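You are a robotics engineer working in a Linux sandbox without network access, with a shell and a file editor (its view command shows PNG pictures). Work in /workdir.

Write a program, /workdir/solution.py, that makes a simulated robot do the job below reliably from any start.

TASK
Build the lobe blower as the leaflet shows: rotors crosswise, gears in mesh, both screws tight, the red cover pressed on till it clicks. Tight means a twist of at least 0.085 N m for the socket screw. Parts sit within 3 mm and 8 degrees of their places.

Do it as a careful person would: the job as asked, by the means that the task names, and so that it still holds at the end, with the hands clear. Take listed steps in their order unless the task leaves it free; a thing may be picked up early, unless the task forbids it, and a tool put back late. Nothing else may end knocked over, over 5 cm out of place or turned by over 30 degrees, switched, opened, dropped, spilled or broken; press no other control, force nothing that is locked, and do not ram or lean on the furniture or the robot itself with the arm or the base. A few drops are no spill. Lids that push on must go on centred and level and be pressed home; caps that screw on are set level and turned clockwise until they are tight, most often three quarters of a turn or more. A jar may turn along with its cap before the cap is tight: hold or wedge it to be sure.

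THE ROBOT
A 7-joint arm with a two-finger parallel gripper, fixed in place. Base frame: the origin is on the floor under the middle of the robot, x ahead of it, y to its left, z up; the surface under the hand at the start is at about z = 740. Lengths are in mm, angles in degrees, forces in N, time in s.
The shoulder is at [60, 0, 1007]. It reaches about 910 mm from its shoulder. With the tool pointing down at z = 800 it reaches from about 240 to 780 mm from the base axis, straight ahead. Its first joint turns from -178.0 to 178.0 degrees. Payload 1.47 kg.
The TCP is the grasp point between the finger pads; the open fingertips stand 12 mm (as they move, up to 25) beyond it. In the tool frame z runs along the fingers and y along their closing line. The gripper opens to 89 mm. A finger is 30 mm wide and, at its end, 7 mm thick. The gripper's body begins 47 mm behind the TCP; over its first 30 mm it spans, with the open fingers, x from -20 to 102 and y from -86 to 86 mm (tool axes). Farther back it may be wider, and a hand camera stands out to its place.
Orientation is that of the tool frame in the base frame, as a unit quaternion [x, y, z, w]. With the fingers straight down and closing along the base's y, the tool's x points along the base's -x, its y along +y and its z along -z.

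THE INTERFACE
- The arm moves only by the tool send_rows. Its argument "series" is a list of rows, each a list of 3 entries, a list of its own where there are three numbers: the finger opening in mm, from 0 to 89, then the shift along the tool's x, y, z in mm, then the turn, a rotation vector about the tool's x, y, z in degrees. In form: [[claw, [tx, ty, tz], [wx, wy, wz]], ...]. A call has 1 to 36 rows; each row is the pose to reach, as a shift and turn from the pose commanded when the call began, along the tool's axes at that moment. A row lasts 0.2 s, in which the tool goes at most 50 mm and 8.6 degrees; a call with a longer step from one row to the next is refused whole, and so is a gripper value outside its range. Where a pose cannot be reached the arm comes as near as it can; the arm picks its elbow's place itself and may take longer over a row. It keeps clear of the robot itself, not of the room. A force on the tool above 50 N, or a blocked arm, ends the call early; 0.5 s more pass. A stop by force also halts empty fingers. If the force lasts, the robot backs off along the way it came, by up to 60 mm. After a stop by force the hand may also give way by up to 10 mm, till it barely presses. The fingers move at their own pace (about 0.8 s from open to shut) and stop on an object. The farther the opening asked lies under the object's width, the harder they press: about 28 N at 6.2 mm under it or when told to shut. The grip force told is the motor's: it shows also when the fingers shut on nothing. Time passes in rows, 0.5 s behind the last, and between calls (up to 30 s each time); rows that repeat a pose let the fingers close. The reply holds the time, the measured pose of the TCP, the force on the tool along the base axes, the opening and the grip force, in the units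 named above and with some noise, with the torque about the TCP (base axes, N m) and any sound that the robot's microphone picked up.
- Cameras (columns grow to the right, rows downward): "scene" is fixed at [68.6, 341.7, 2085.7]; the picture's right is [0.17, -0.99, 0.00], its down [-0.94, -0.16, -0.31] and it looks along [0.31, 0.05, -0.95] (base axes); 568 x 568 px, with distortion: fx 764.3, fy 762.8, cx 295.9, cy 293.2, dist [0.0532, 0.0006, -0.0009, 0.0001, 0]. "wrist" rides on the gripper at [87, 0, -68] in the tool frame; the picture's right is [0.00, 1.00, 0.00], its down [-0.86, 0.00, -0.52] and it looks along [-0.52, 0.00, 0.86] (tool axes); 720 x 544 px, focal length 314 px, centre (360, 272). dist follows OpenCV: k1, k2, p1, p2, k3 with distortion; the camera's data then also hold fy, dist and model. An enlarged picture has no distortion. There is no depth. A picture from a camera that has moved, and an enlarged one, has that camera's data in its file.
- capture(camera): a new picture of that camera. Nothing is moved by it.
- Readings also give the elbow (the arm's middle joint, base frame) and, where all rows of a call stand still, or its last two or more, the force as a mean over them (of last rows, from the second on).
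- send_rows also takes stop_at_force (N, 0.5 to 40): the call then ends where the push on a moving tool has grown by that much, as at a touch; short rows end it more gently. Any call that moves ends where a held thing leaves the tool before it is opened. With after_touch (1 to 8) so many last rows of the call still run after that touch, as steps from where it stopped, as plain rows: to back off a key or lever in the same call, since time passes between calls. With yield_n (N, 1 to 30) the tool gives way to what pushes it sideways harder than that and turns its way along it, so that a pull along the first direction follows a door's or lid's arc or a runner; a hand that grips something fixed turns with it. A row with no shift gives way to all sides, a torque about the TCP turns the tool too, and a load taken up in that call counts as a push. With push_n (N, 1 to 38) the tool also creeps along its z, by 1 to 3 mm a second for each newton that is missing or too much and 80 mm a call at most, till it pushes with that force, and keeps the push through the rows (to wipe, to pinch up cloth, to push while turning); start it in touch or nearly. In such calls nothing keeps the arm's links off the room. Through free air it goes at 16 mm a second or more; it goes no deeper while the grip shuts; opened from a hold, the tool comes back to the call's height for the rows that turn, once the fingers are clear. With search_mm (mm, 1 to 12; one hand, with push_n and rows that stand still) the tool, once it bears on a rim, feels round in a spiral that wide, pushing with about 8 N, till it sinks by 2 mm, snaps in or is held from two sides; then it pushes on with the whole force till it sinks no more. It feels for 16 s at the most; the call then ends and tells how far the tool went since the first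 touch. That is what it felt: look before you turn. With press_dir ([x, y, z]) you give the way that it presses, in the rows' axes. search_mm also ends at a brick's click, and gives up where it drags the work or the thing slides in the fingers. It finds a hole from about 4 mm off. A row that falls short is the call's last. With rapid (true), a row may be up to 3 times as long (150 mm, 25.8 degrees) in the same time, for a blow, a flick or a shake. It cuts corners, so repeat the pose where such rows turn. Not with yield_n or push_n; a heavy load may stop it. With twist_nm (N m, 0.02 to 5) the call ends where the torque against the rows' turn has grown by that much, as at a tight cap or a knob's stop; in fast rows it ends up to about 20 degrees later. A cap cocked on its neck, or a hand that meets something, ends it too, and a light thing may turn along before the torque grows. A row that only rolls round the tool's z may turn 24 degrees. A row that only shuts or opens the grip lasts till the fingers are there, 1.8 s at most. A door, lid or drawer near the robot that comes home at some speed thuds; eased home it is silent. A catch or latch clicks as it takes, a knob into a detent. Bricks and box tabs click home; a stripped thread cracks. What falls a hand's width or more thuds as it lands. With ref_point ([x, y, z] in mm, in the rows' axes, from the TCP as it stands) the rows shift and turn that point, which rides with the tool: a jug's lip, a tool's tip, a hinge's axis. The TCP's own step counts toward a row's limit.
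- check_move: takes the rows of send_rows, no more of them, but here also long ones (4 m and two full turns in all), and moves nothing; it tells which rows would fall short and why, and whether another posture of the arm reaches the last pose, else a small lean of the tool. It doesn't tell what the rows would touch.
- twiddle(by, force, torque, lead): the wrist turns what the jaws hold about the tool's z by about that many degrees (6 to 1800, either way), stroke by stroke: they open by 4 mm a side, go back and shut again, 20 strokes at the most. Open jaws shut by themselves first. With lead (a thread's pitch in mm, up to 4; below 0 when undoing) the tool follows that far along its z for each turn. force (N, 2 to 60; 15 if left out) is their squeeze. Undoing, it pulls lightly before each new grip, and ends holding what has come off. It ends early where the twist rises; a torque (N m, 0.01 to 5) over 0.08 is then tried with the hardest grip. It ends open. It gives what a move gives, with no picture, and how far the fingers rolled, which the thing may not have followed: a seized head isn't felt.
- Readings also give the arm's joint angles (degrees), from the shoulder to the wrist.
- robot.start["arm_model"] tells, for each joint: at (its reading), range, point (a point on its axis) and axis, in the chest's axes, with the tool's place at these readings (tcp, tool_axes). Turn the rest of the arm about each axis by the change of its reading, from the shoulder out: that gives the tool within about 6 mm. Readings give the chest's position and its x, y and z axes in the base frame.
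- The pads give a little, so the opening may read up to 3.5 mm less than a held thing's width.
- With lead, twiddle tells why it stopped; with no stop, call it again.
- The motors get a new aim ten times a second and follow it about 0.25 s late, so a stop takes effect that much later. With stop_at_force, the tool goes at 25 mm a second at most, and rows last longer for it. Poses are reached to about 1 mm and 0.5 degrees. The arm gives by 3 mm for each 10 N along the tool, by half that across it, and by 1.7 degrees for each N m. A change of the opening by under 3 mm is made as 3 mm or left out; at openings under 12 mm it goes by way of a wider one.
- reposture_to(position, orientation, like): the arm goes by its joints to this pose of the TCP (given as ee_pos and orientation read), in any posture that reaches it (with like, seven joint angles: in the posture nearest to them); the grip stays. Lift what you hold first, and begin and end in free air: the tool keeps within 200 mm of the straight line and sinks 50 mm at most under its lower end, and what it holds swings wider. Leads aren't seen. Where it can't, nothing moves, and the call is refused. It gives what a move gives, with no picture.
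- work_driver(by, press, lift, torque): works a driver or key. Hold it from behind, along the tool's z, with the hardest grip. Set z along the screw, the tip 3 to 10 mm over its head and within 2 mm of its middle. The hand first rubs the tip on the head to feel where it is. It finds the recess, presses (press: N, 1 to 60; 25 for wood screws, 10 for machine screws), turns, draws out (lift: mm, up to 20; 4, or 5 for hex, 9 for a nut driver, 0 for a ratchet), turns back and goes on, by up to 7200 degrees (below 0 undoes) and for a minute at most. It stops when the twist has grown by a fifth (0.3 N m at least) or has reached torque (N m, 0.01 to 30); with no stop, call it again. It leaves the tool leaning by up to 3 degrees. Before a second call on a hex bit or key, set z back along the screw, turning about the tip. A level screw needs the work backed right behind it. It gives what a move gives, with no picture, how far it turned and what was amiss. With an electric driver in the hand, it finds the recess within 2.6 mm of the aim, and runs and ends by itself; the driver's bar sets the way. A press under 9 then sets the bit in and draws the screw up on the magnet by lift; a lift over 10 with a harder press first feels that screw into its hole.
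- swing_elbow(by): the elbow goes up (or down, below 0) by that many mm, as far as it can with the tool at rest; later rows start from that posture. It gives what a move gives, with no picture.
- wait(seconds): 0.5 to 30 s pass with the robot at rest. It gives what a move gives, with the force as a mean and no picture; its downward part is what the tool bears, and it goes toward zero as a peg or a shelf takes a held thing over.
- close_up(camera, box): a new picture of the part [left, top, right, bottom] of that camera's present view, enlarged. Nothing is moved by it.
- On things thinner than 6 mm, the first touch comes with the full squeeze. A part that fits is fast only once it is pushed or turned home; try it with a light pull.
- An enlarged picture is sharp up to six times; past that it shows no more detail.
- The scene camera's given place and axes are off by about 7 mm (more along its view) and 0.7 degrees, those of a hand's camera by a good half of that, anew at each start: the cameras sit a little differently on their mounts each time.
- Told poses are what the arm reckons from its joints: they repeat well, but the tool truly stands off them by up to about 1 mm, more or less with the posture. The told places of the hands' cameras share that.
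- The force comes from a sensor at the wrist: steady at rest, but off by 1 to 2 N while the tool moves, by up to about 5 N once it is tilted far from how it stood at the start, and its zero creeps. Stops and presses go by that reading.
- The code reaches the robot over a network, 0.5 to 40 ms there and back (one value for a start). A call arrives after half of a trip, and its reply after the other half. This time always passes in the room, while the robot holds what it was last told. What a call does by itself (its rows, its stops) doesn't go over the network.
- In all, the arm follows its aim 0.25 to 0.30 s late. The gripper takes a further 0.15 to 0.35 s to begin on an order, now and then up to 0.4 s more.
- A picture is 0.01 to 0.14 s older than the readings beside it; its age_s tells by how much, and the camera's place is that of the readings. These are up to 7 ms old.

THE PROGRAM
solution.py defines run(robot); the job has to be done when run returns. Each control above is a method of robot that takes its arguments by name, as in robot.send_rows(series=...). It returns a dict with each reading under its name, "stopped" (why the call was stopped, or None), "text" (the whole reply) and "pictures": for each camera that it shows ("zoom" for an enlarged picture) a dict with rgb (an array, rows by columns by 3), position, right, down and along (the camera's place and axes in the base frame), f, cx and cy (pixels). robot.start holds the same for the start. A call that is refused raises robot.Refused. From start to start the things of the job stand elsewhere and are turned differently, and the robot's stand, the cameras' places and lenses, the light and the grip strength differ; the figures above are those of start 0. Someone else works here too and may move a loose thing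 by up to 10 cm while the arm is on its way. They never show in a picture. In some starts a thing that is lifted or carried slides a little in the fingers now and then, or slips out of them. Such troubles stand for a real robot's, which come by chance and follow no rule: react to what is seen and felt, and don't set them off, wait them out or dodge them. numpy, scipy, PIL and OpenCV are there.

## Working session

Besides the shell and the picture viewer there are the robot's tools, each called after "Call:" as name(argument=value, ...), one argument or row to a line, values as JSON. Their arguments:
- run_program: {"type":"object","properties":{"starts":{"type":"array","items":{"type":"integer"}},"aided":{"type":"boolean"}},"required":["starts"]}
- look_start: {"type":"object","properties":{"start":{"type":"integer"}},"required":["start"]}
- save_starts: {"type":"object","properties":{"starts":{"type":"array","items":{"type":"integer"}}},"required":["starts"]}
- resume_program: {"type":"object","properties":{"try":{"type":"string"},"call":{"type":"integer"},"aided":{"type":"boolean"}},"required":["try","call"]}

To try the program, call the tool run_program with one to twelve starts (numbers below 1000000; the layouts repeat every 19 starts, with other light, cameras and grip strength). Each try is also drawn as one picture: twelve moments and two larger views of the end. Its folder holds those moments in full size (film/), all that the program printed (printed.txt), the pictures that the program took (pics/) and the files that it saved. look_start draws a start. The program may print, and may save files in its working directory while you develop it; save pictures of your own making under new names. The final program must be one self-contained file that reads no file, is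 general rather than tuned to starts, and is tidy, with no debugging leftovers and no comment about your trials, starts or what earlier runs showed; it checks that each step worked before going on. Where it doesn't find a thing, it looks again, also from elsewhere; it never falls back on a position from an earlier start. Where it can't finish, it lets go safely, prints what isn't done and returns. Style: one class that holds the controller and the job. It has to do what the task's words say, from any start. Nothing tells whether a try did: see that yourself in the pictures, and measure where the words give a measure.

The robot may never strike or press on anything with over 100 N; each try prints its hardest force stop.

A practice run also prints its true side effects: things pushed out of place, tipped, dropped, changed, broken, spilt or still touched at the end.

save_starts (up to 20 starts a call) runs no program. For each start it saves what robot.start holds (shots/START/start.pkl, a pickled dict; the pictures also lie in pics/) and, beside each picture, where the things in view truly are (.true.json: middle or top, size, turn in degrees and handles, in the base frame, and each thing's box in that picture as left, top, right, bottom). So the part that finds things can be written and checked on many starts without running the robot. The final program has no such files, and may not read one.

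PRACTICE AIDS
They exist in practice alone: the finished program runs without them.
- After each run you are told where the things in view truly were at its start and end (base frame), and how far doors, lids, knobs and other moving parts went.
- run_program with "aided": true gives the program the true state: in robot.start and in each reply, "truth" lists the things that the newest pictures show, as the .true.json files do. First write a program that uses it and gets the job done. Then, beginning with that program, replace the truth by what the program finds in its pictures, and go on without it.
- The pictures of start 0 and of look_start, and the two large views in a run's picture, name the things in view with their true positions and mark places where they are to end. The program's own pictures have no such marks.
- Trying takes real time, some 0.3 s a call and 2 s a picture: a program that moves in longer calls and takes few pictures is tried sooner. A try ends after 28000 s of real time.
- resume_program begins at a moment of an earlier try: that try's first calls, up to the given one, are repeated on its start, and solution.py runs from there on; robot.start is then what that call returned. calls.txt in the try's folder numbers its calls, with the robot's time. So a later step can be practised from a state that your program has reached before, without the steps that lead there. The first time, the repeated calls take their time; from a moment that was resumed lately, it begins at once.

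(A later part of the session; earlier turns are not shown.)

View /workdir/pics/scenes_0.png

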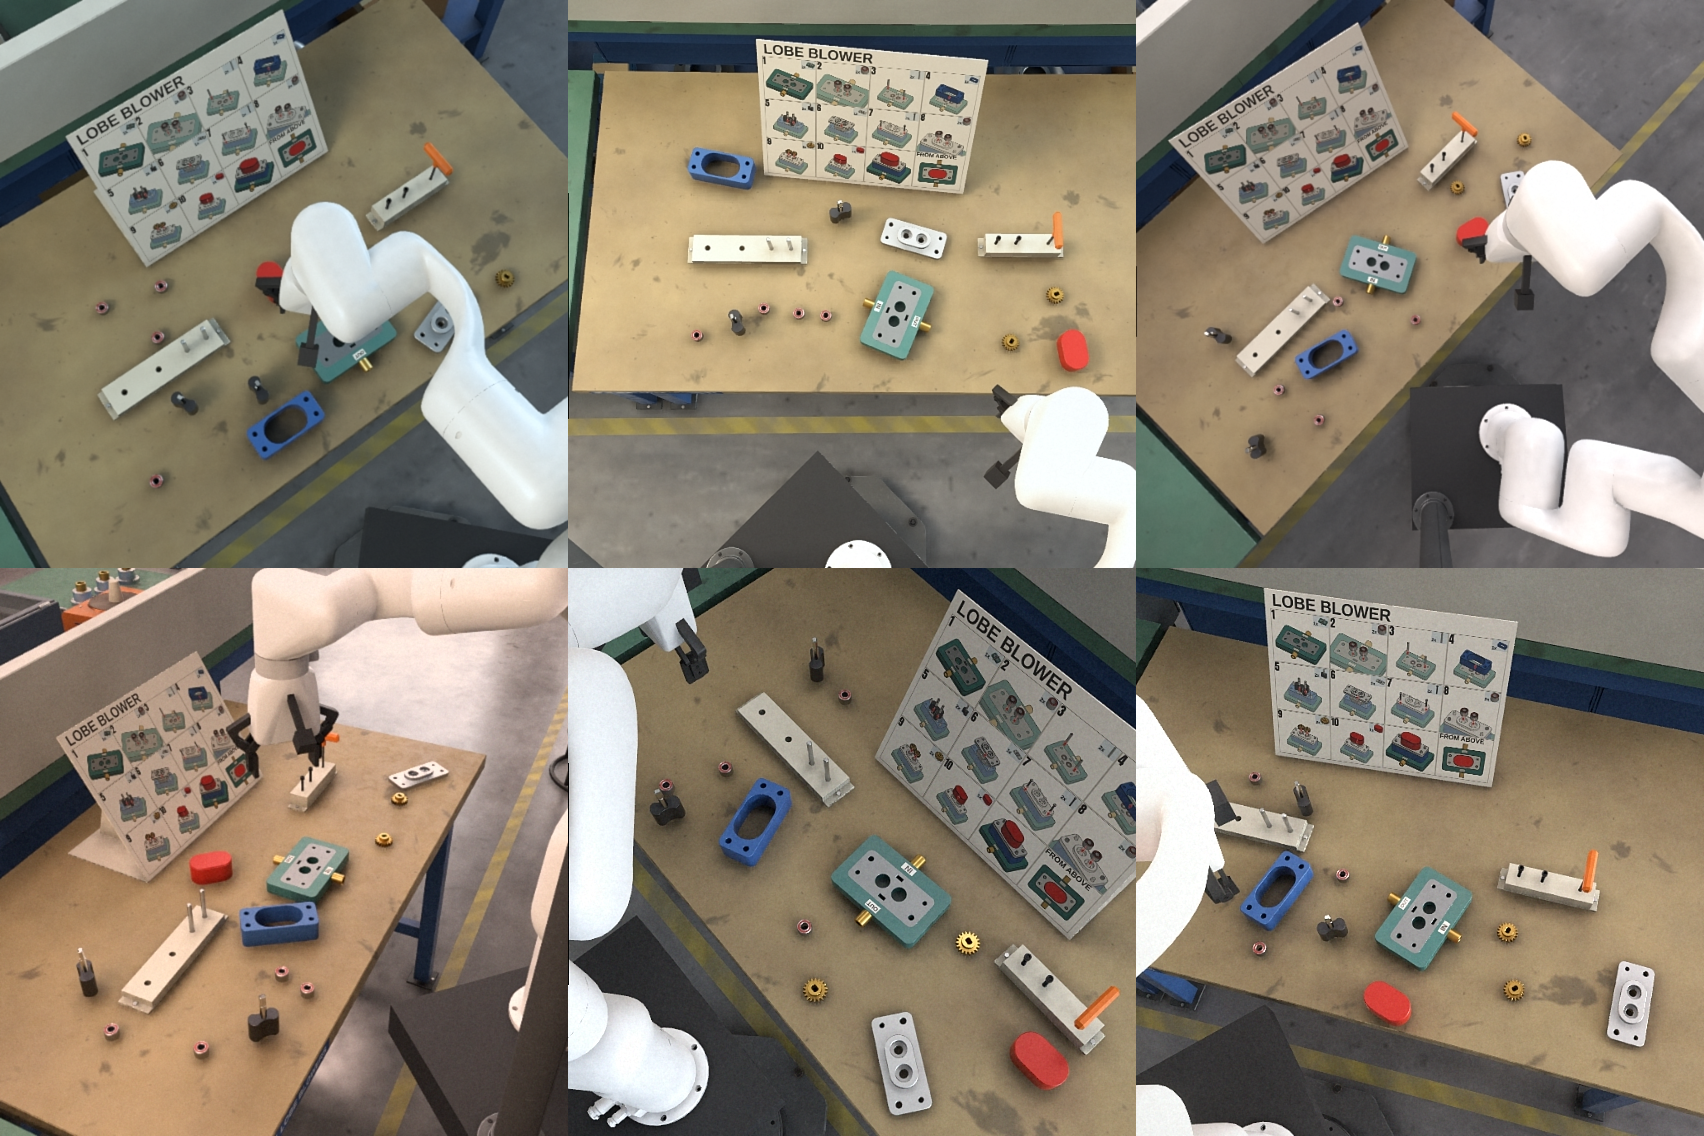

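View /workdir/pics/scenes_6.png

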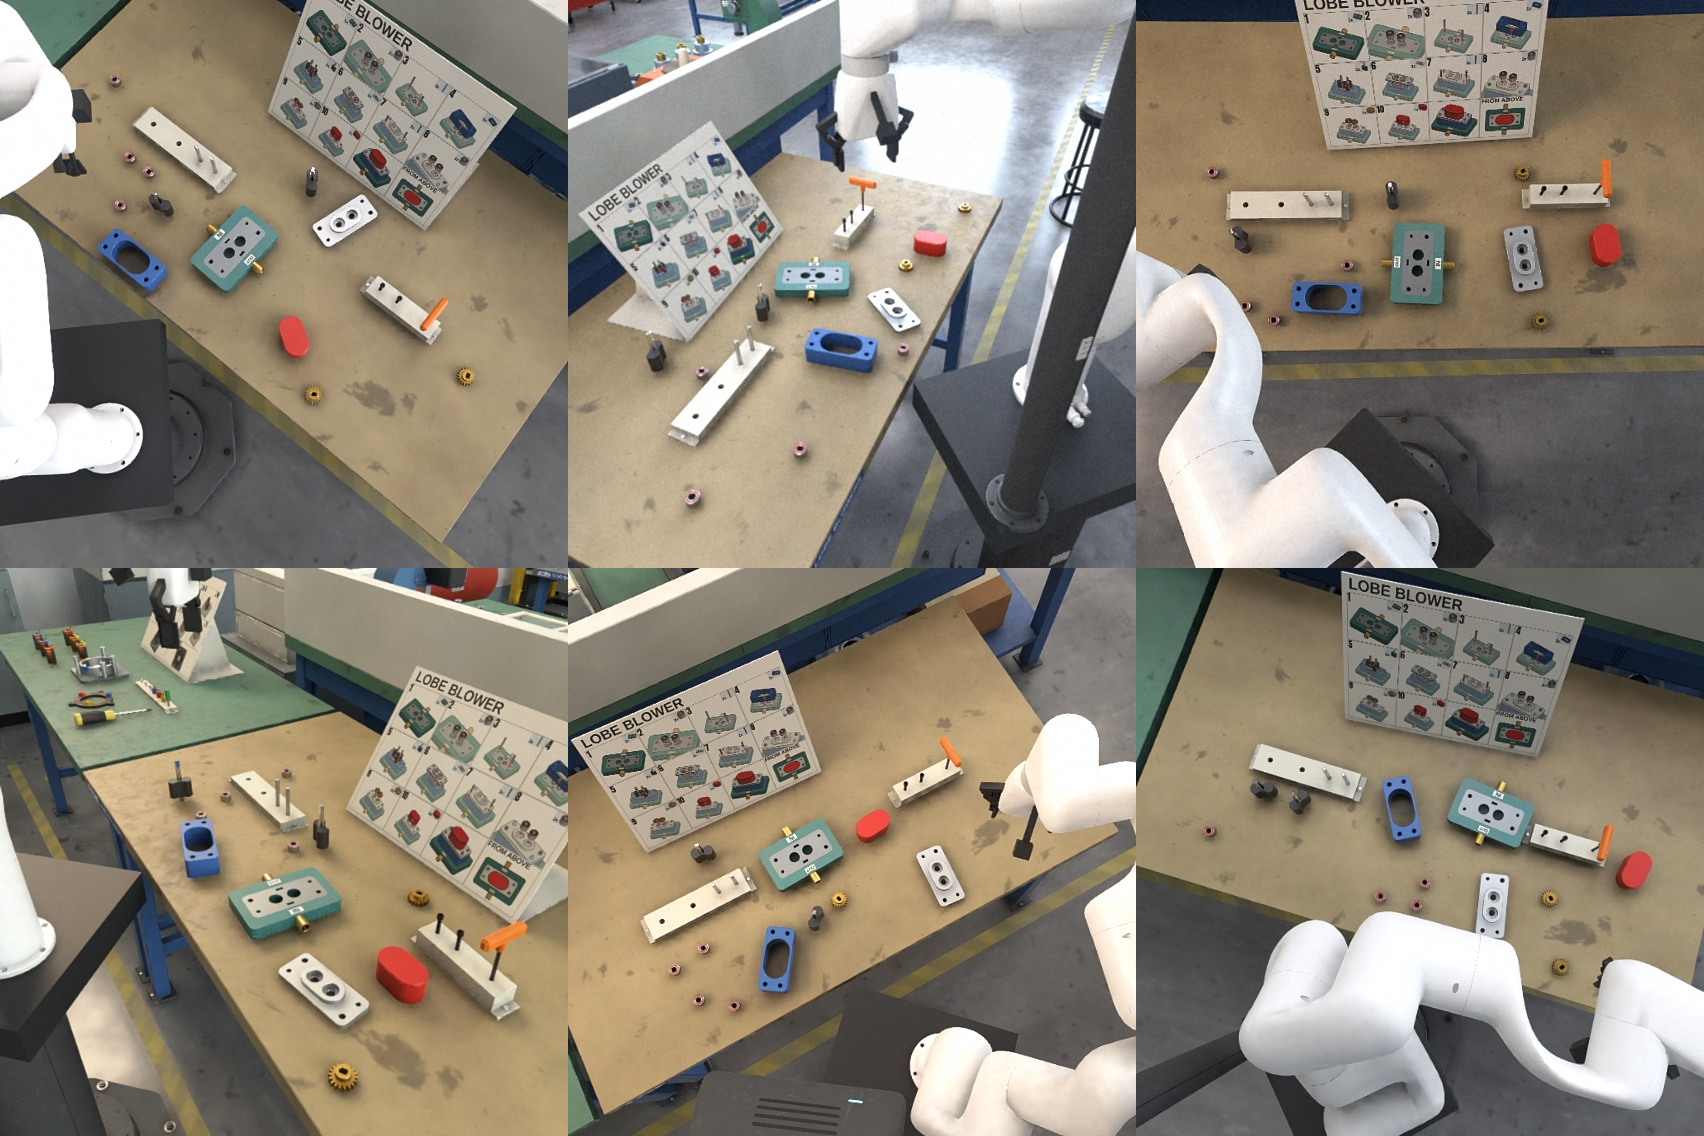

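View /workdir/pics/scenes_12.png

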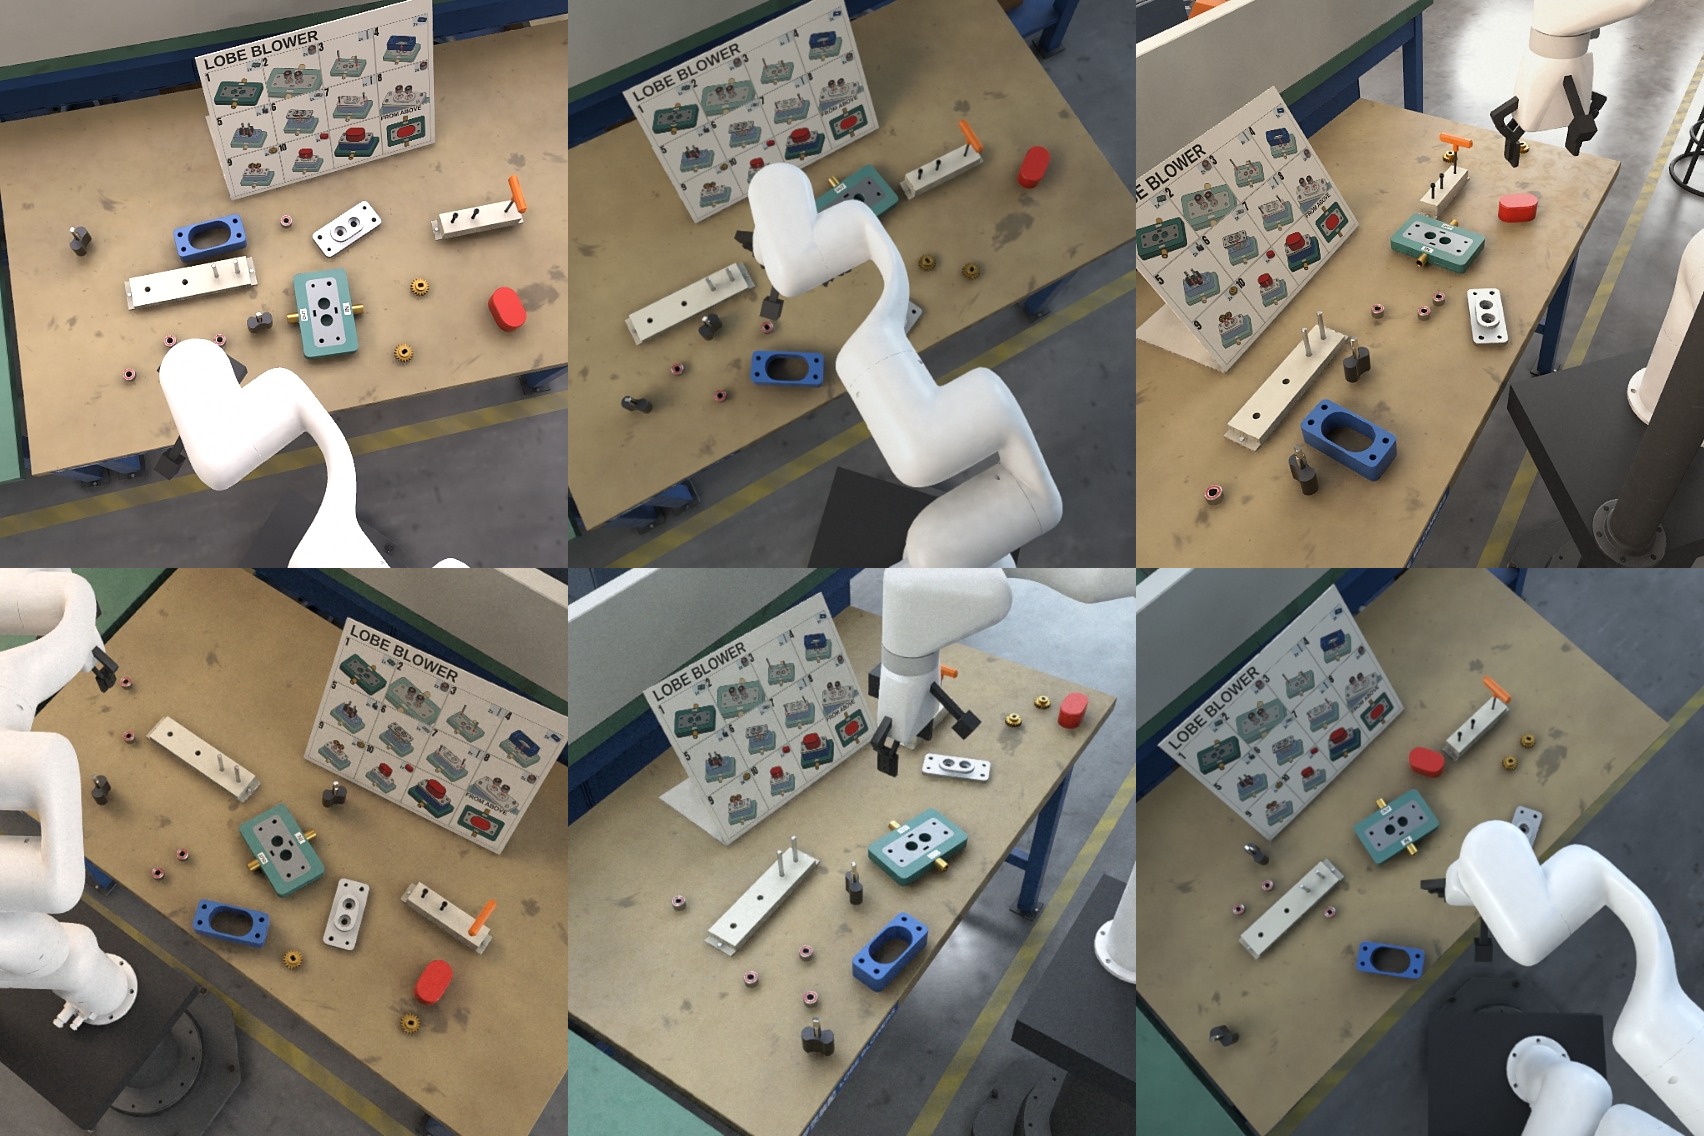

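```bash
cd /workdir && cat > solution.py <<'E'
import numpy as np, cv2
def run(robot):
    x0,y0,x1,y1=125,10,445,215
    for i in range(2):
        for j in range(4):
            pass
    for box in [[130,20,240,120],[200,20,310,130],[270,30,380,140],[130,80,240,180],[200,90,310,190],[270,100,380,210],[130,130,240,220]]:
        r=robot.close_up(camera='scene',box=box)
        print({k:(v if k!='rgb' else v.shape) for k,v in r['pictures']['zoom'].items()})
    print(r['text'])
    print([m for m in dir(robot) if not m.startswith('_')])
E
```

```text
(no output)
```

Call:
run_program(
  starts=[5],
  aided=true,
)

```text
start 5: the program ran to its end; ended at 0 s after 7 calls; force stops 0; side effects: none; picture: runs/002_start5/film.png
truly, at the start (base frame, mm): blower base plate middle [457.0, 210.0, 752.0], turned 26.0 degrees; rotor casing middle [264.0, 379.0, 758.0], turned 28.0 degrees; head plate middle [671.0, -82.0, 749.0], turned 43.0 degrees; sealed bearing middle [324.0, 614.0, 747.0], turned -56.0 degrees; sealed bearing middle [374.0, 352.0, 747.0], turned 28.0 degrees; dowel pin middle [304.0, 502.0, 781.0], turned -45.0 degrees; lobe rotor middle [378.0, 511.0, 785.0], turned -101.0 degrees; timing gear middle [522.0, 30.0, 748.0], turned -178.0 degrees; sealed bearing middle [194.0, 303.0, 747.0], turned -169.0 degrees; sealed bearing middle [122.0, 464.0, 747.0], turned 66.0 degrees; dowel pin middle [332.0, 474.0, 781.0], turned -45.0 degrees; lobe rotor middle [313.0, 263.0, 785.0], turned 164.0 degrees; timing gear middle [566.0, 118.0, 748.0], turned -154.0 degrees; socket screw middle [633.0, 187.0, 775.0], turned -45.0 degrees; socket screw middle [661.0, 159.0, 775.0], turned -45.0 degrees; gear cover middle [333.0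, 112.0, 759.0], turned 117.0 degrees
truly, at the end (base frame, mm): blower base plate middle [457.0, 210.0, 752.0], turned 26.0 degrees; rotor casing middle [264.0, 379.0, 758.0], turned 28.0 degrees; head plate middle [671.0, -82.0, 749.0], turned 43.0 degrees; sealed bearing middle [324.0, 614.0, 747.0], turned -56.0 degrees; sealed bearing middle [374.0, 352.0, 747.0], turned 28.0 degrees; dowel pin middle [304.0, 502.0, 781.0], turned -45.0 degrees; lobe rotor middle [378.0, 511.0, 785.0], turned -101.0 degrees; timing gear middle [522.0, 30.0, 748.0], turned -178.0 degrees; sealed bearing middle [194.0, 303.0, 747.0], turned -169.0 degrees; sealed bearing middle [122.0, 464.0, 747.0], turned 66.0 degrees; dowel pin middle [332.0, 474.0, 781.0], turned -45.0 degrees; lobe rotor middle [313.0, 263.0, 785.0], turned 164.0 degrees; timing gear middle [566.0, 118.0, 748.0], turned -154.0 degrees; socket screw middle [633.0, 187.0, 775.0], turned -45.0 degrees; socket screw middle [661.0, 159.0, 775.0], turned -45.0 degrees; gear cover middle [333.0, 112.0, 759.0], turned 117.0 degrees
{'position': array([ 280.1, -118.2, 1774.3]), 'right': array([ 0.865 , -0.5017,  0.    ]), 'down': array([-0.4551, -0.7847, -0.4209]), 'along': array([ 0.2112,  0.3641, -0.9071]), 'f': 3345.7, 'cx': 855.3, 'cy': 1434.4, 'age_s': 0.08, 'rgb': (568, 568, 3)}
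{'position': array([ 280.1, -118.2, 1774.3]), 'right': array([ 0.865 , -0.5017,  0.    ]), 'down': array([-0.4551, -0.7847, -0.4209]), 'along': array([ 0.2112,  0.3641, -0.9071]), 'f': 3340.7, 'cx': 494.9, 'cy': 1408.6, 'age_s': 0.11, 'rgb': (568, 568, 3)}
{'position': array([ 280.1, -118.2, 1774.3]), 'right': array([ 0.865 , -0.5017,  0.    ]), 'down': array([-0.4551, -0.7847, -0.4209]), 'along': array([ 0.2112,  0.3641, -0.9071]), 'f': 3338.1, 'cx': 133.9, 'cy': 1356.7, 'age_s': 0.073, 'rgb': (568, 568, 3)}
{'position': array([ 280.1, -118.2, 1774.3]), 'right': array([ 0.865 , -0.5017,  0.    ]), 'down': array([-0.4551, -0.7847, -0.4209]), 'along': array([ 0.2112,  0.3641, -0.9071]), 'f': 3340.7, 'cx': 856.2, 'cy': 1126.7, 'age_s': 0.103, 'rgb': (568, 568, 3)}
{'position': array([ 280.1, -118.2, 1774.3]), 'right': array([ 0.865 , -0.5017,  0.    ]), 'down': array([-0.4551, -0.7847, -0.4209]), 'along': array([ 0.2112,  0.3641, -0.9071]), 'f': 3333.2, 'cx': 495.1, 'cy': 1074.3, 'age_s': 0.067, 'rgb': (568, 568, 3)}
{'position': array([ 280.1, -118.2, 1774.3]), 'right': array([ 0.865 , -0.5017,  0.    ]), 'down': array([-0.4551, -0.7847, -0.4209]), 'along': array([ 0.2112,  0.3641, -0.9071]), 'f': 3330.6, 'cx': 133.6, 'cy': 996.9, 'age_s': 0.087, 'rgb': (568, 568, 3)}
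{'position': array([ 280.1, -118.2, 1774.3]), 'right': array([ 0.865 , -0.5017,  0.    ]), 'down': array([-0.4551, -0.7847, -0.4209]), 'along': array([ 0.2112,  0.3641, -0.9071]), 'f': 3338.1, 'cx': 856.4, 'cy': 895.2, 'age_s': 0.06, 'rgb': (568, 568, 3)}
5.18 times; it has an f, cx and cy of its own
['Refused', 'start']
```

```bash
cd /workdir && ls -R runs/002_start5 && cat runs/002_start5/calls.txt && python3 -c "
from PIL import Image
import glob
fs=sorted(glob.glob('runs/002_start5/pics/*zoom*.png'))
W=Image.new('RGB',(568*3,568*2))
for j,f in enumerate(fs[:6]): W.paste(Image.open(f),((j%3)*568,(j//3)*568))
W.save('pics/leaf.png')
"
```

```text
runs/002_start5:
calls.txt
film
film.png
pics
printed.txt
solution.py

runs/002_start5/film:
00_0s.png
01_0s.png
02_0s.png
03_0s.png
04_0s.png
05_0s.png
06_0s.png
07_0s.png
08_0s.png
09_0s.png
10_0s.png
11_0s.png

runs/002_start5/pics:
000_scene.json
000_scene.png
000_wrist.json
000_wrist.png
001_zoom.json
001_zoom.png
002_zoom.json
002_zoom.png
003_zoom.json
003_zoom.png
004_zoom.json
004_zoom.png
005_zoom.json
005_zoom.png
006_zoom.json
006_zoom.png
007_zoom.json
007_zoom.png
1 0.0 s close_up
2 0.1 s close_up
3 0.1 s close_up
4 0.1 s close_up
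5 0.2 s close_up
6 0.2 s close_up
7 0.2 s close_up
```

View /workdir/pics/leaf.png

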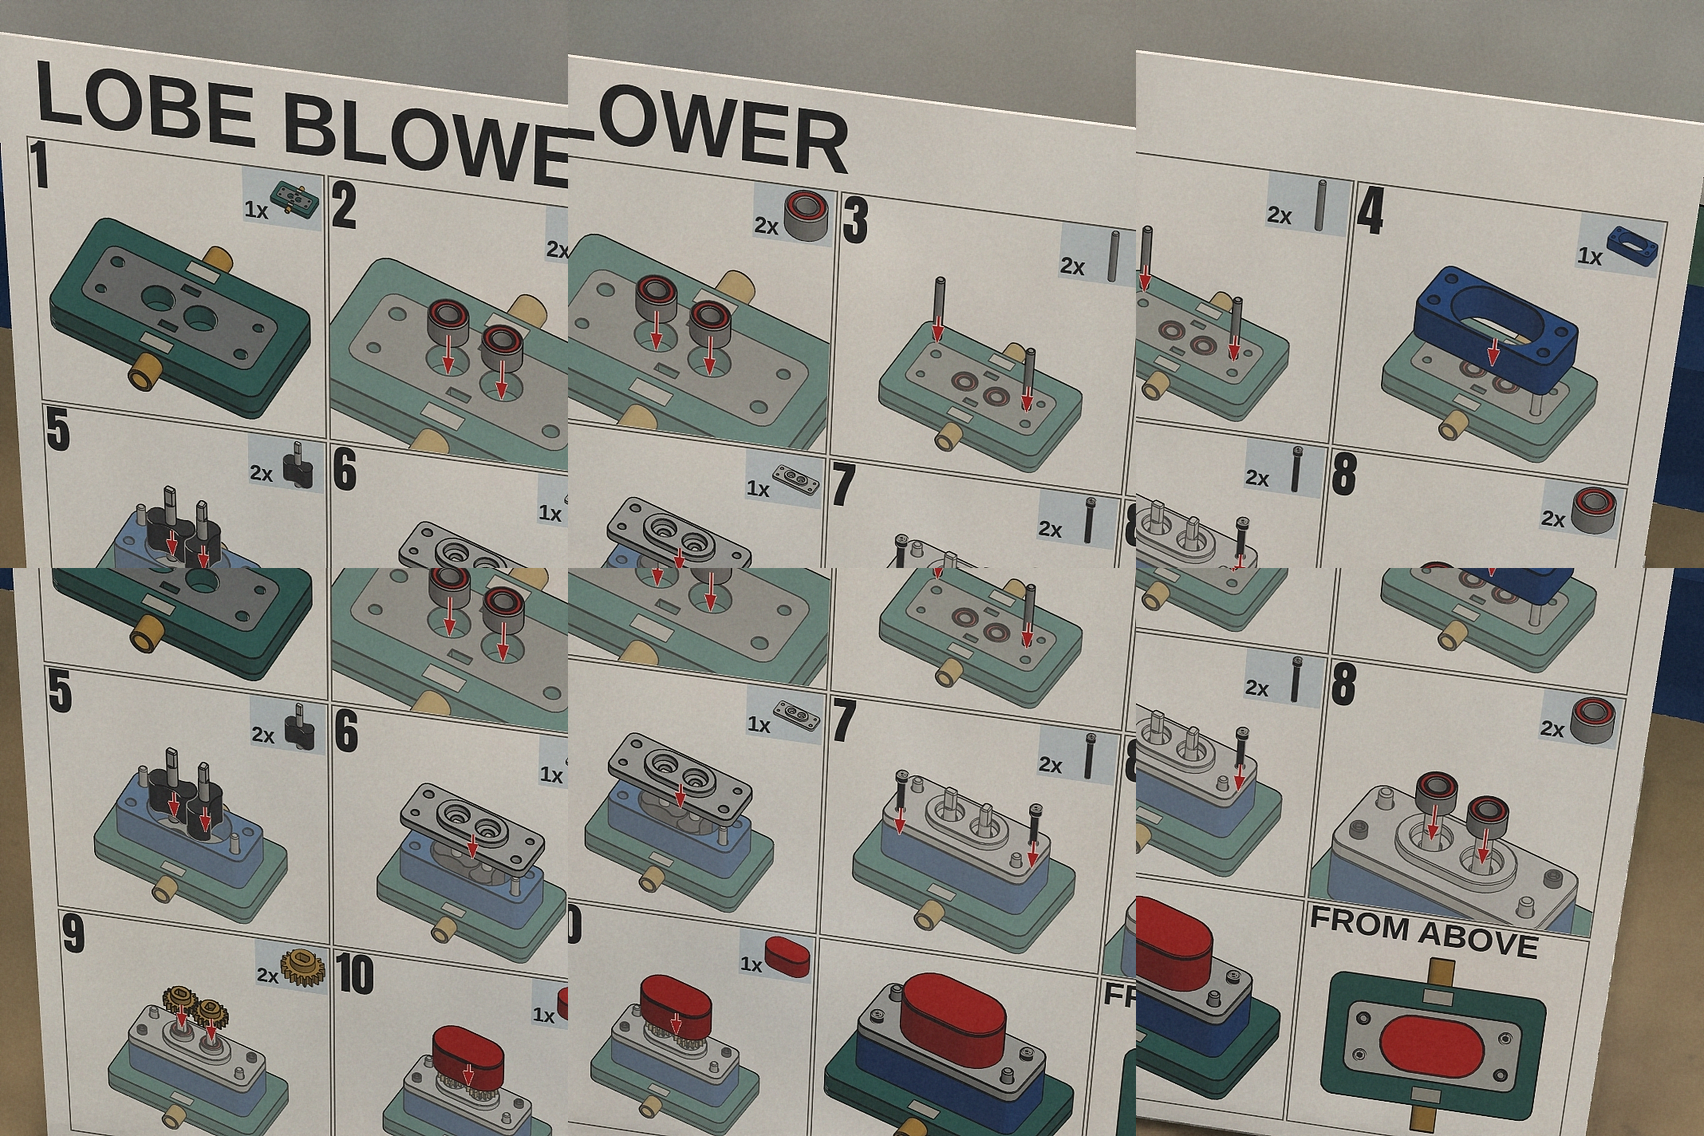

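View /workdir/runs/002_start5/film.png

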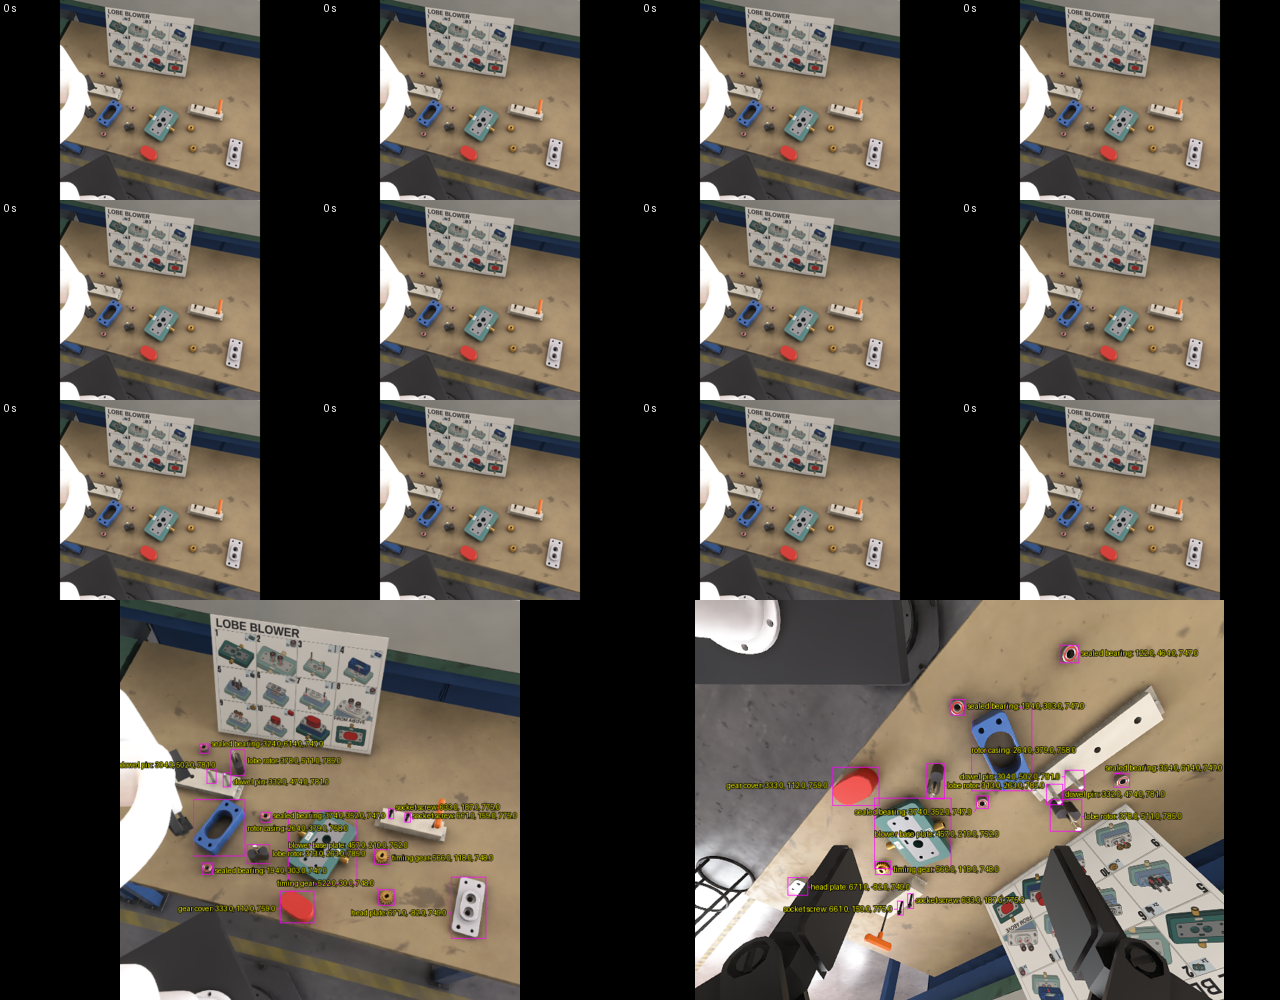

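```bash
mkdir -p /workdir/dev && cd /workdir && cat > dev/lib0.py <<'E'
import numpy as np, cv2, time, os, pickle
from scipy.spatial.transform import Rotation as Rot
def down(yaw):
    return Rot.from_euler('z',yaw,degrees=True)*Rot.from_quat([0,1,0,0])
class Arm:
    def __init__(s,robot):
        s.robot=robot; s.r=robot.start
        s.p=np.array(s.r['ee_pos'],float); s.R=Rot.from_quat(s.r['orientation']); s.claw=min(89,max(0,s.r['opening']))
    def rows(s,p,R,claw,step=40,astep=8):
        d=s.R.inv().apply(np.array(p,float)-s.p); w=(s.R.inv()*R).as_rotvec(degrees=True)
        n=int(max(1,np.ceil(np.linalg.norm(d)/step),np.ceil(np.linalg.norm(w)/astep)))
        return [[claw,list(map(float,d*k/n)),list(map(float,w*k/n))] for k in range(1,n+1)]
    def go(s,p=None,R=None,claw=None,step=40,astep=8,hold=1,**kw):
        p=s.p if p is None else np.array(p,float); R=s.R if R is None else R
        if claw is not None: s.claw=claw
        rows=s.rows(p,R,s.claw,step,astep)
        rows+= [rows[-1]]*hold
        if len(rows)>36:
            s.go((s.p+p)/2, s.R*Rot.from_rotvec((s.R.inv()*R).as_rotvec()/2),None,step,astep,0,**kw)
            return s.go(p,R,None,step,astep,hold,**kw)
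        s.r=s.robot.send_rows(series=rows,**kw)
        if s.r['stopped'] or kw.get('push_n'):
            s.p=np.array(s.r['ee_pos']); s.R=Rot.from_quat(s.r['orientation'])
        else: s.p,s.R=p,R
        return s.r
    def px(s,pic,P):
        d=np.array(P,float)-pic['position']; z=d@pic['along']
        return np.array([pic['cx']+pic['f']*(d@pic['right'])/z,pic['cy']+pic['f']*(d@pic['down'])/z]),z
    def zoom(s,P,half):
        R=Rot.from_quat(s.r['orientation']); p=np.array(s.r['ee_pos'])
        pic=dict(position=p+R.apply([87,0,-68]),right=R.apply([0,1,0]),down=R.apply([-.8557,0,-.5175]),along=R.apply([-.5175,0,.8557]),f=313.5,cx=360,cy=272)
        (u,v),z=s.px(pic,P); h=half*313.5/z
        box=[int(max(0,u-h*720/544)),int(max(0,v-h)),int(min(720,u+h*720/544)),int(min(544,v+h))]
        return s.robot.close_up(camera='wrist',box=box)['pictures']['zoom']
E
cat > dev/e1.py <<'E'
def run(robot):
    print(os.getcwd(), os.path.exists('/workdir/dev/lib0.py'))
    a=Arm(robot)
    T=robot.start['truth']
    print(type(T), T if not isinstance(T,list) else T[0])
    T={ }
    things=[('base',[457,210,765],80),('casing',[264,379,777],75),('head',[671,-82,758],75),('bearing',[374,352,755],20),('dowel',[318,488,790],50),('rotor',[313,263,790],55),('gear',[522,30,757],25),('screw',[647,173,790],45),('key',[704,116,820],70),('cover',[333,112,770],50)]
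    for name,P,half in things:
        P=np.array(P,float)
        t=time.time()
        a.go([a.p[0],a.p[1],960])
        r=a.go([P[0],P[1],960],down(0))
        r=a.go([P[0],P[1],max(P[2]+85,880 if name!='key' else 910)])
        print(name,time.time()-t,r['text'].replace('\n',' | '),list(r['pictures']))
        z=a.zoom(P,half)
        cv2.imwrite(f'{name}_a.png',z['rgb'][...,::-1])
        r=a.go([P[0]+80,P[1],max(P[2]+85,880 if name!='key' else 910)])
        z=a.zoom(P,half)
        cv2.imwrite(f'{name}_b.png',z['rgb'][...,::-1])
        print(time.time()-t,{k:(v if k!='rgb' else v.shape) for k,v in z.items()})
    print(r.keys())
E
cat dev/lib0.py dev/e1.py > solution.py
```

```text
(no output)
```

Call:
run_program(
  starts=[5],
  aided=true,
)

```text
start 5: the program ran to its end; ended at 65 s after 60 calls; force stops 0; side effects: none; picture: runs/003_start5/film.png
truly, at the start (base frame, mm): blower base plate middle [457.0, 210.0, 752.0], turned 26.0 degrees; rotor casing middle [264.0, 379.0, 758.0], turned 28.0 degrees; head plate middle [671.0, -82.0, 749.0], turned 43.0 degrees; sealed bearing middle [324.0, 614.0, 747.0], turned -56.0 degrees; sealed bearing middle [374.0, 352.0, 747.0], turned 28.0 degrees; dowel pin middle [304.0, 502.0, 781.0], turned -45.0 degrees; lobe rotor middle [378.0, 511.0, 785.0], turned -101.0 degrees; timing gear middle [522.0, 30.0, 748.0], turned -178.0 degrees; sealed bearing middle [194.0, 303.0, 747.0], turned -169.0 degrees; sealed bearing middle [122.0, 464.0, 747.0], turned 66.0 degrees; dowel pin middle [332.0, 474.0, 781.0], turned -45.0 degrees; lobe rotor middle [313.0, 263.0, 785.0], turned 164.0 degrees; timing gear middle [566.0, 118.0, 748.0], turned -154.0 degrees; socket screw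 middle [633.0, 187.0, 775.0], turned -45.0 degrees; socket screw middle [661.0, 159.0, 775.0], turned -45.0 degrees; gear cover middle [333.0, 112.0, 759.0], turned 117.0 degrees
truly, at the end (base frame, mm): blower base plate middle [457.0, 210.0, 752.0], turned 26.0 degrees; rotor casing middle [264.0, 379.0, 758.0], turned 28.0 degrees; head plate middle [671.0, -82.0, 749.0], turned 43.0 degrees; sealed bearing middle [324.0, 614.0, 747.0], turned -56.0 degrees; sealed bearing middle [374.0, 352.0, 747.0], turned 28.0 degrees; dowel pin middle [304.0, 502.0, 781.0], turned -45.0 degrees; lobe rotor middle [378.0, 511.0, 785.0], turned -101.0 degrees; timing gear middle [522.0, 30.0, 748.0], turned -178.0 degrees; sealed bearing middle [194.0, 303.0, 747.0], turned -169.0 degrees; sealed bearing middle [122.0, 464.0, 747.0], turned 66.0 degrees; dowel pin middle [332.0, 474.0, 781.0], turned -45.0 degrees; lobe rotor middle [313.0, 263.0, 785.0], turned 164.0 degrees; timing gear middle [566.0, 118.0, 748.0], turned -154.0 degrees; socket screw middle [633.0, 187.0, 775.0], turned -45.0 degrees; socket screw middle [661.0, 159.0, 775.0], turned -45.0 degrees; gear cover middle [333.0, 112.0, 759.0], turned 117.0 degrees
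20, 3)}
screw 2.723560094833374 t: 51.6 | ee_pos: [647.3, 172.8, 880.0] | orientation: [0.001, 1.0, -0.002, -0.001] | wrist_force: [-0.5, -0.4, -0.2] | wrist_torque: [0.07, -0.08, -0.01] | opening: 88.8 | gripper_force: 0.1 | joint angles: [-31.0, 63.8, 79.7, 83.0, -62.6, 84.1, -131.8] | elbow: [316.0, -92.8, 1128.0] | joints allow a turn about the tool's z of: [330.0, -40.0] | chest position: [-0.0, 0.1, 1007.1] | chest axes: [[1.0, 0.0, 0.0], [0.0, 1.0, 0.0], [0.0, 0.0, 1.0]] []
4.966553688049316 {'position': array([640.2, 174.3, 947.5]), 'right': array([ 6.e-04,  1.e+00, -2.e-03]), 'down': array([8.568e-01, 6.000e-04, 5.158e-01]), 'along': array([ 0.5158, -0.0021, -0.8568]), 'f': 844.2, 'cx': 358.7, 'cy': 732.5, 'age_s': 0.035, 'rgb': (544, 720, 3)}
key 2.290815591812134 t: 56.5 | ee_pos: [704.1, 115.3, 910.4] | orientation: [0.001, 1.0, -0.002, -0.001] | wrist_force: [-0.2, -0.1, -0.4] | wrist_torque: [0.02, -0.02, 0.0] | opening: 88.8 | gripper_force: 0.0 | joint angles: [-26.0, 64.2, 76.1, 65.0, -61.0, 89.5, -144.3] | elbow: [324.1, -72.0, 1122.9] | joints allow a turn about the tool's z of: [340.0, -30.0] | chest position: [-0.0, 0.1, 1007.1] | chest axes: [[1.0, 0.0, 0.0], [0.0, 1.0, 0.0], [0.0, 0.0, 1.0]] []
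4.521147966384888 {'position': array([669.3, 117.9, 977. ]), 'right': array([-0.0018,  1.    , -0.0014]), 'down': array([0.8541, 0.0023, 0.5201]), 'along': array([ 5.201e-01, -2.000e-04, -8.541e-01]), 'f': 594.2, 'cx': 360.9, 'cy': 477.7, 'age_s': 0.037, 'rgb': (544, 720, 3)}
cover 3.9668657779693604 t: 64.0 | ee_pos: [304.1, 110.0, 840.8] | orientation: [0.0, 1.0, -0.004, 0.006] | wrist_force: [-0.2, -0.1, 0.0] | wrist_torque: [0.03, -0.03, 0.0] | opening: 88.8 | gripper_force: 0.0 | joint angles: [-97.7, 54.7, 117.8, 162.6, -54.3, 64.1, -114.4] | elbow: [76.0, -229.2, 1196.0] | joints allow a turn about the tool's z of: [320.0, -70.0] | chest position: [-0.0, 0.1, 1007.1] | chest axes: [[1.0, 0.0, 0.0], [0.0, 1.0, 0.0], [0.0, 0.0, 1.0]] []
5.807828187942505 {'position': array([297.2, 112.1, 907.5]), 'right': array([-0.0016,  1.    , -0.0069]), 'down': array([0.8497, 0.005 , 0.5273]), 'along': array([ 0.5273, -0.0051, -0.8497]), 'f': 744.6, 'cx': 349.3, 'cy': 503.6, 'age_s': 0.045, 'rgb': (544, 720, 3)}
dict_keys(['stopped', 'text', 't', 'ee_pos', 'orientation', 'wrist_force', 'wrist_torque', 'opening', 'gripper_force', 'joint angles', 'elbow', "joints allow a turn about the tool's z of", 'chest position', 'chest axes', 'truth', 'pictures'])
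```

```bash
cd /workdir && cut -c1-420 runs/003_start5/printed.txt | head -30; ls runs/003_start5; cat > dev/mont.py <<'E'
import sys
from PIL import Image
out=sys.argv[1]; cols=int(sys.argv[2]); scale=float(sys.argv[3]); fs=sys.argv[4:]
ims=[Image.open(f).convert('RGB') for f in fs]
ims=[i.resize((int(i.width*scale),int(i.height*scale)),Image.LANCZOS) for i in ims]
w=max(i.width for i in ims);h=max(i.height for i in ims)
W=Image.new('RGB',(w*cols,h*((len(ims)+cols-1)//cols)))
for j,i in enumerate(ims): W.paste(i,((j%cols)*w,(j//cols)*h))
W.save(out)
E
cd runs/003_start5; python3 ../../dev/mont.py ../../pics/m1.png 2 1 base_a.png base_b.png casing_b.png head_b.png;  python3 ../../dev/mont.py ../../pics/m2.png 3 0.8 bearing_b.png dowel_a.png rotor_a.png rotor_b.png gear_a.png gear_b.png screw_b.png key_a.png cover_a.png
```

```text
/workdir/runs/003_start5 True
<class 'list'> {'name': 'blower base plate', 'centre': [457.0, 210.0, 752.0], 'size': [160.0, 142.0, 25.0], 'yaw': 26.0, 'tilt': 0, 'foot_top_z': [740.0, 765.0]}
base 2.9366326332092285 t: 5.0 | ee_pos: [456.5, 209.3, 880.0] | orientation: [0.0, 1.0, 0.0, 0.0] | wrist_force: [-0.2, -0.3, 0.0] | wrist_torque: [0.03, -0.03, 0.0] | opening: 88.8 | gripper_force: 0.1 | joint angles: [47.3, 2.7, -19.6, 129.2, 1.2, 48.3, -153.1] | elbow: [116.0, 34.9, 1297.0] | joints allow a turn about the tool's z of: [330.0, -20.0] | chest position: [-0.0, 0.1, 1007.1] | chest axes: [[1.0, 0.0, 
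5.284262418746948 {'position': array([450.8, 211.2, 946.8]), 'right': array([-1.e-04,  1.e+00, -1.e-04]), 'down': array([8.565e-01, 2.000e-04, 5.162e-01]), 'along': array([ 0.5162, -0.    , -0.8565]), 'f': 543.8, 'cx': 359.1, 'cy': 471.9, 'age_s': 0.043, 'rgb': (544, 720, 3)}
casing 2.9408180713653564 t: 11.2 | ee_pos: [263.8, 378.5, 880.3] | orientation: [0.0, 1.0, -0.001, 0.0] | wrist_force: [0.5, -0.1, -0.1] | wrist_torque: [0.03, 0.08, -0.01] | opening: 88.8 | gripper_force: 0.1 | joint angles: [58.5, -0.7, 3.2, 133.1, 0.0, 47.7, -118.3] | elbow: [82.9, 42.9, 1300.9] | joints allow a turn about the tool's z of: [290.0, -50.0] | chest position: [-0.0, 0.1, 1007.1] | chest axes: [[1.0, 
5.310481309890747 {'position': array([257.6, 379.9, 946.8]), 'right': array([-2.e-04,  1.e+00, -2.e-04]), 'down': array([8.562e-01, 3.000e-04, 5.166e-01]), 'along': array([ 5.166e-01, -1.000e-04, -8.562e-01]), 'f': 542.5, 'cx': 358.3, 'cy': 470.8, 'age_s': 0.05, 'rgb': (544, 720, 3)}
head 4.890611886978149 t: 20.5 | ee_pos: [670.8, -82.2, 880.6] | orientation: [0.0, 1.0, 0.0, 0.0] | wrist_force: [-0.7, -0.6, -0.5] | wrist_torque: [0.09, -0.09, 0.0] | opening: 88.8 | gripper_force: 0.1 | joint angles: [-35.0, 38.5, 37.0, 85.1, -24.5, 64.7, -173.4] | elbow: [254.1, -98.0, 1210.2] | joints allow a turn about the tool's z of: [360.0, -10.0] | chest position: [-0.0, 0.1, 1007.1] | chest axes: [[1.0, 0
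6.791182518005371 {'position': array([664.1, -80.7, 946.3]), 'right': array([-0.0011,  1.    ,  0.0011]), 'down': array([8.564e-01, 3.000e-04, 5.163e-01]), 'along': array([ 0.5163,  0.0015, -0.8564]), 'f': 601.8, 'cx': 361.0, 'cy': 522.2, 'age_s': 0.022, 'rgb': (544, 720, 3)}
bearing 4.401013135910034 t: 28.6 | ee_pos: [374.4, 351.7, 880.1] | orientation: [0.001, 1.0, -0.002, -0.001] | wrist_force: [-0.4, -0.3, 0.1] | wrist_torque: [0.05, -0.04, 0.01] | opening: 88.8 | gripper_force: 0.0 | joint angles: [-27.4, 44.0, 87.1, 120.5, -49.0, 66.9, -96.9] | elbow: [266.9, -48.1, 1215.9] | joints allow a turn about the tool's z of: [300.0, -90.0] | chest position: [-0.0, 0.1, 1007.1] | chest axe
6.5271546840667725 {'position': array([367.4, 353.1, 946.8]), 'right': array([ 3.0e-04,  1.0e+00, -2.1e-03]), 'down': array([8.572e-01, 8.000e-04, 5.151e-01]), 'along': array([ 0.5151, -0.002 , -0.8572]), 'f': 2303.0, 'cx': 345.3, 'cy': 1550.4, 'age_s': 0.031, 'rgb': (544, 720, 3)}
dowel 2.826960802078247 t: 34.3 | ee_pos: [318.3, 488.0, 880.0] | orientation: [0.001, 1.0, -0.002, -0.001] | wrist_force: [0.2, -0.3, -0.6] | wrist_torque: [0.04, 0.03, -0.01] | opening: 88.8 | gripper_force: 0.0 | joint angles: [5.1, 47.8, 74.0, 101.3, -49.0, 70.8, -87.0] | elbow: [281.0, 70.9, 1192.8] | joints allow a turn about the tool's z of: [290.0, -90.0] | chest position: [-0.0, 0.1, 1007.1] | chest axes: [[
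5.331936836242676 {'position': array([311. , 489. , 946.8]), 'right': array([ 7.0e-04,  1.0e+00, -2.2e-03]), 'down': array([8.567e-01, 5.000e-04, 5.158e-01]), 'along': array([ 0.5158, -0.0023, -0.8567]), 'f': 754.8, 'cx': 356.4, 'cy': 655.0, 'age_s': 0.054, 'rgb': (544, 720, 3)}
rotor 2.7563509941101074 t: 40.3 | ee_pos: [313.0, 262.5, 879.9] | orientation: [0.001, 1.0, -0.002, -0.001] | wrist_force: [-0.5, -0.2, -0.5] | wrist_torque: [0.04, -0.07, 0.0] | opening: 88.8 | gripper_force: 0.2 | joint angles: [-55.1, 47.9, 107.5, 141.9, -50.2, 67.2, -94.7] | elbow: [219.0, -141.0, 1215.2] | joints allow a turn about the tool's z of: [300.0, -90.0] | chest position: [-0.0, 0.1, 1007.1] | chest ax
4.904087781906128 {'position': array([305.9, 264.7, 947.1]), 'right': array([ 5.0e-04,  1.0e+00, -1.6e-03]), 'down': array([8.567e-01, 4.000e-04, 5.158e-01]), 'along': array([ 0.5158, -0.0016, -0.8567]), 'f': 688.1, 'cx': 362.2, 'cy': 597.1, 'age_s': 0.04, 'rgb': (544, 720, 3)}
gear 2.8024771213531494 t: 46.3 | ee_pos: [522.3, 29.5, 880.0] | orientation: [0.001, 1.0, -0.002, -0.001] | wrist_force: [-0.3, -0.2, -0.2] | wrist_torque: [0.03, -0.04, -0.01] | opening: 88.8 | gripper_force: 0.0 | joint angles: [-73.0, 60.8, 95.1, 120.8, -62.2, 79.7, -133.3] | elbow: [184.1, -226.9, 1154.1] | joints allow a turn about the tool's z of: [340.0, -40.0] | chest position: [-0.0, 0.1, 1007.1] | chest ax
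5.0069005489349365 {'position': array([515. ,  31.1, 946.7]), 'right': array([ 0.001 ,  1.    , -0.0014]), 'down': array([ 8.568e-01, -1.000e-04,  5.155e-01]), 'along': array([ 0.5155, -0.0017, -0.8568]), 'f': 1814.1, 'cx': 354.2, 'cy': 1279.0, 'age_s': 0.036, 'rgb': (544, 720, 3)}
screw 2.723560094833374 t: 51.6 | ee_pos: [647.3, 172.8, 880.0] | orientation: [0.001, 1.0, -0.002, -0.001] | wrist_force: [-0.5, -0.4, -0.2] | wrist_torque: [0.07, -0.08, -0.01] | opening: 88.8 | gripper_force: 0.1 | joint angles: [-31.0, 63.8, 79.7, 83.0, -62.6, 84.1, -131.8] | elbow: [316.0, -92.8, 1128.0] | joints allow a turn about the tool's z of: [330.0, -40.0] | chest position: [-0.0, 0.1, 1007.1] | chest axe
4.966553688049316 {'position': array([640.2, 174.3, 947.5]), 'right': array([ 6.e-04,  1.e+00, -2.e-03]), 'down': array([8.568e-01, 6.000e-04, 5.158e-01]), 'along': array([ 0.5158, -0.0021, -0.8568]), 'f': 844.2, 'cx': 358.7, 'cy': 732.5, 'age_s': 0.035, 'rgb': (544, 720, 3)}
key 2.290815591812134 t: 56.5 | ee_pos: [704.1, 115.3, 910.4] | orientation: [0.001, 1.0, -0.002, -0.001] | wrist_force: [-0.2, -0.1, -0.4] | wrist_torque: [0.02, -0.02, 0.0] | opening: 88.8 | gripper_force: 0.0 | joint angles: [-26.0, 64.2, 76.1, 65.0, -61.0, 89.5, -144.3] | elbow: [324.1, -72.0, 1122.9] | joints allow a turn about the tool's z of: [340.0, -30.0] | chest position: [-0.0, 0.1, 1007.1] | chest axes: [
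4.521147966384888 {'position': array([669.3, 117.9, 977. ]), 'right': array([-0.0018,  1.    , -0.0014]), 'down': array([0.8541, 0.0023, 0.5201]), 'along': array([ 5.201e-01, -2.000e-04, -8.541e-01]), 'f': 594.2, 'cx': 360.9, 'cy': 477.7, 'age_s': 0.037, 'rgb': (544, 720, 3)}
cover 3.9668657779693604 t: 64.0 | ee_pos: [304.1, 110.0, 840.8] | orientation: [0.0, 1.0, -0.004, 0.006] | wrist_force: [-0.2, -0.1, 0.0] | wrist_torque: [0.03, -0.03, 0.0] | opening: 88.8 | gripper_force: 0.0 | joint angles: [-97.7, 54.7, 117.8, 162.6, -54.3, 64.1, -114.4] | elbow: [76.0, -229.2, 1196.0] | joints allow a turn about the tool's z of: [320.0, -70.0] | chest position: [-0.0, 0.1, 1007.1] | chest axes: 
5.807828187942505 {'position': array([297.2, 112.1, 907.5]), 'right': array([-0.0016,  1.    , -0.0069]), 'down': array([0.8497, 0.005 , 0.5273]), 'along': array([ 0.5273, -0.0051, -0.8497]), 'f': 744.6, 'cx': 349.3, 'cy': 503.6, 'age_s': 0.045, 'rgb': (544, 720, 3)}
dict_keys(['stopped', 'text', 't', 'ee_pos', 'orientation', 'wrist_force', 'wrist_torque', 'opening', 'gripper_force', 'joint angles', 'elbow', "joints allow a turn about the tool's z of", 'chest position', 'chest axes', 'truth', 'pictures'])
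base_a.png
base_b.png
bearing_a.png
bearing_b.png
calls.txt
casing_a.png
casing_b.png
cover_a.png
cover_b.png
dowel_a.png
dowel_b.png
film
film.png
gear_a.png
gear_b.png
head_a.png
head_b.png
key_a.png
key_b.png
pics
printed.txt
rotor_a.png
rotor_b.png
screw_a.png
screw_b.png
solution.py
```

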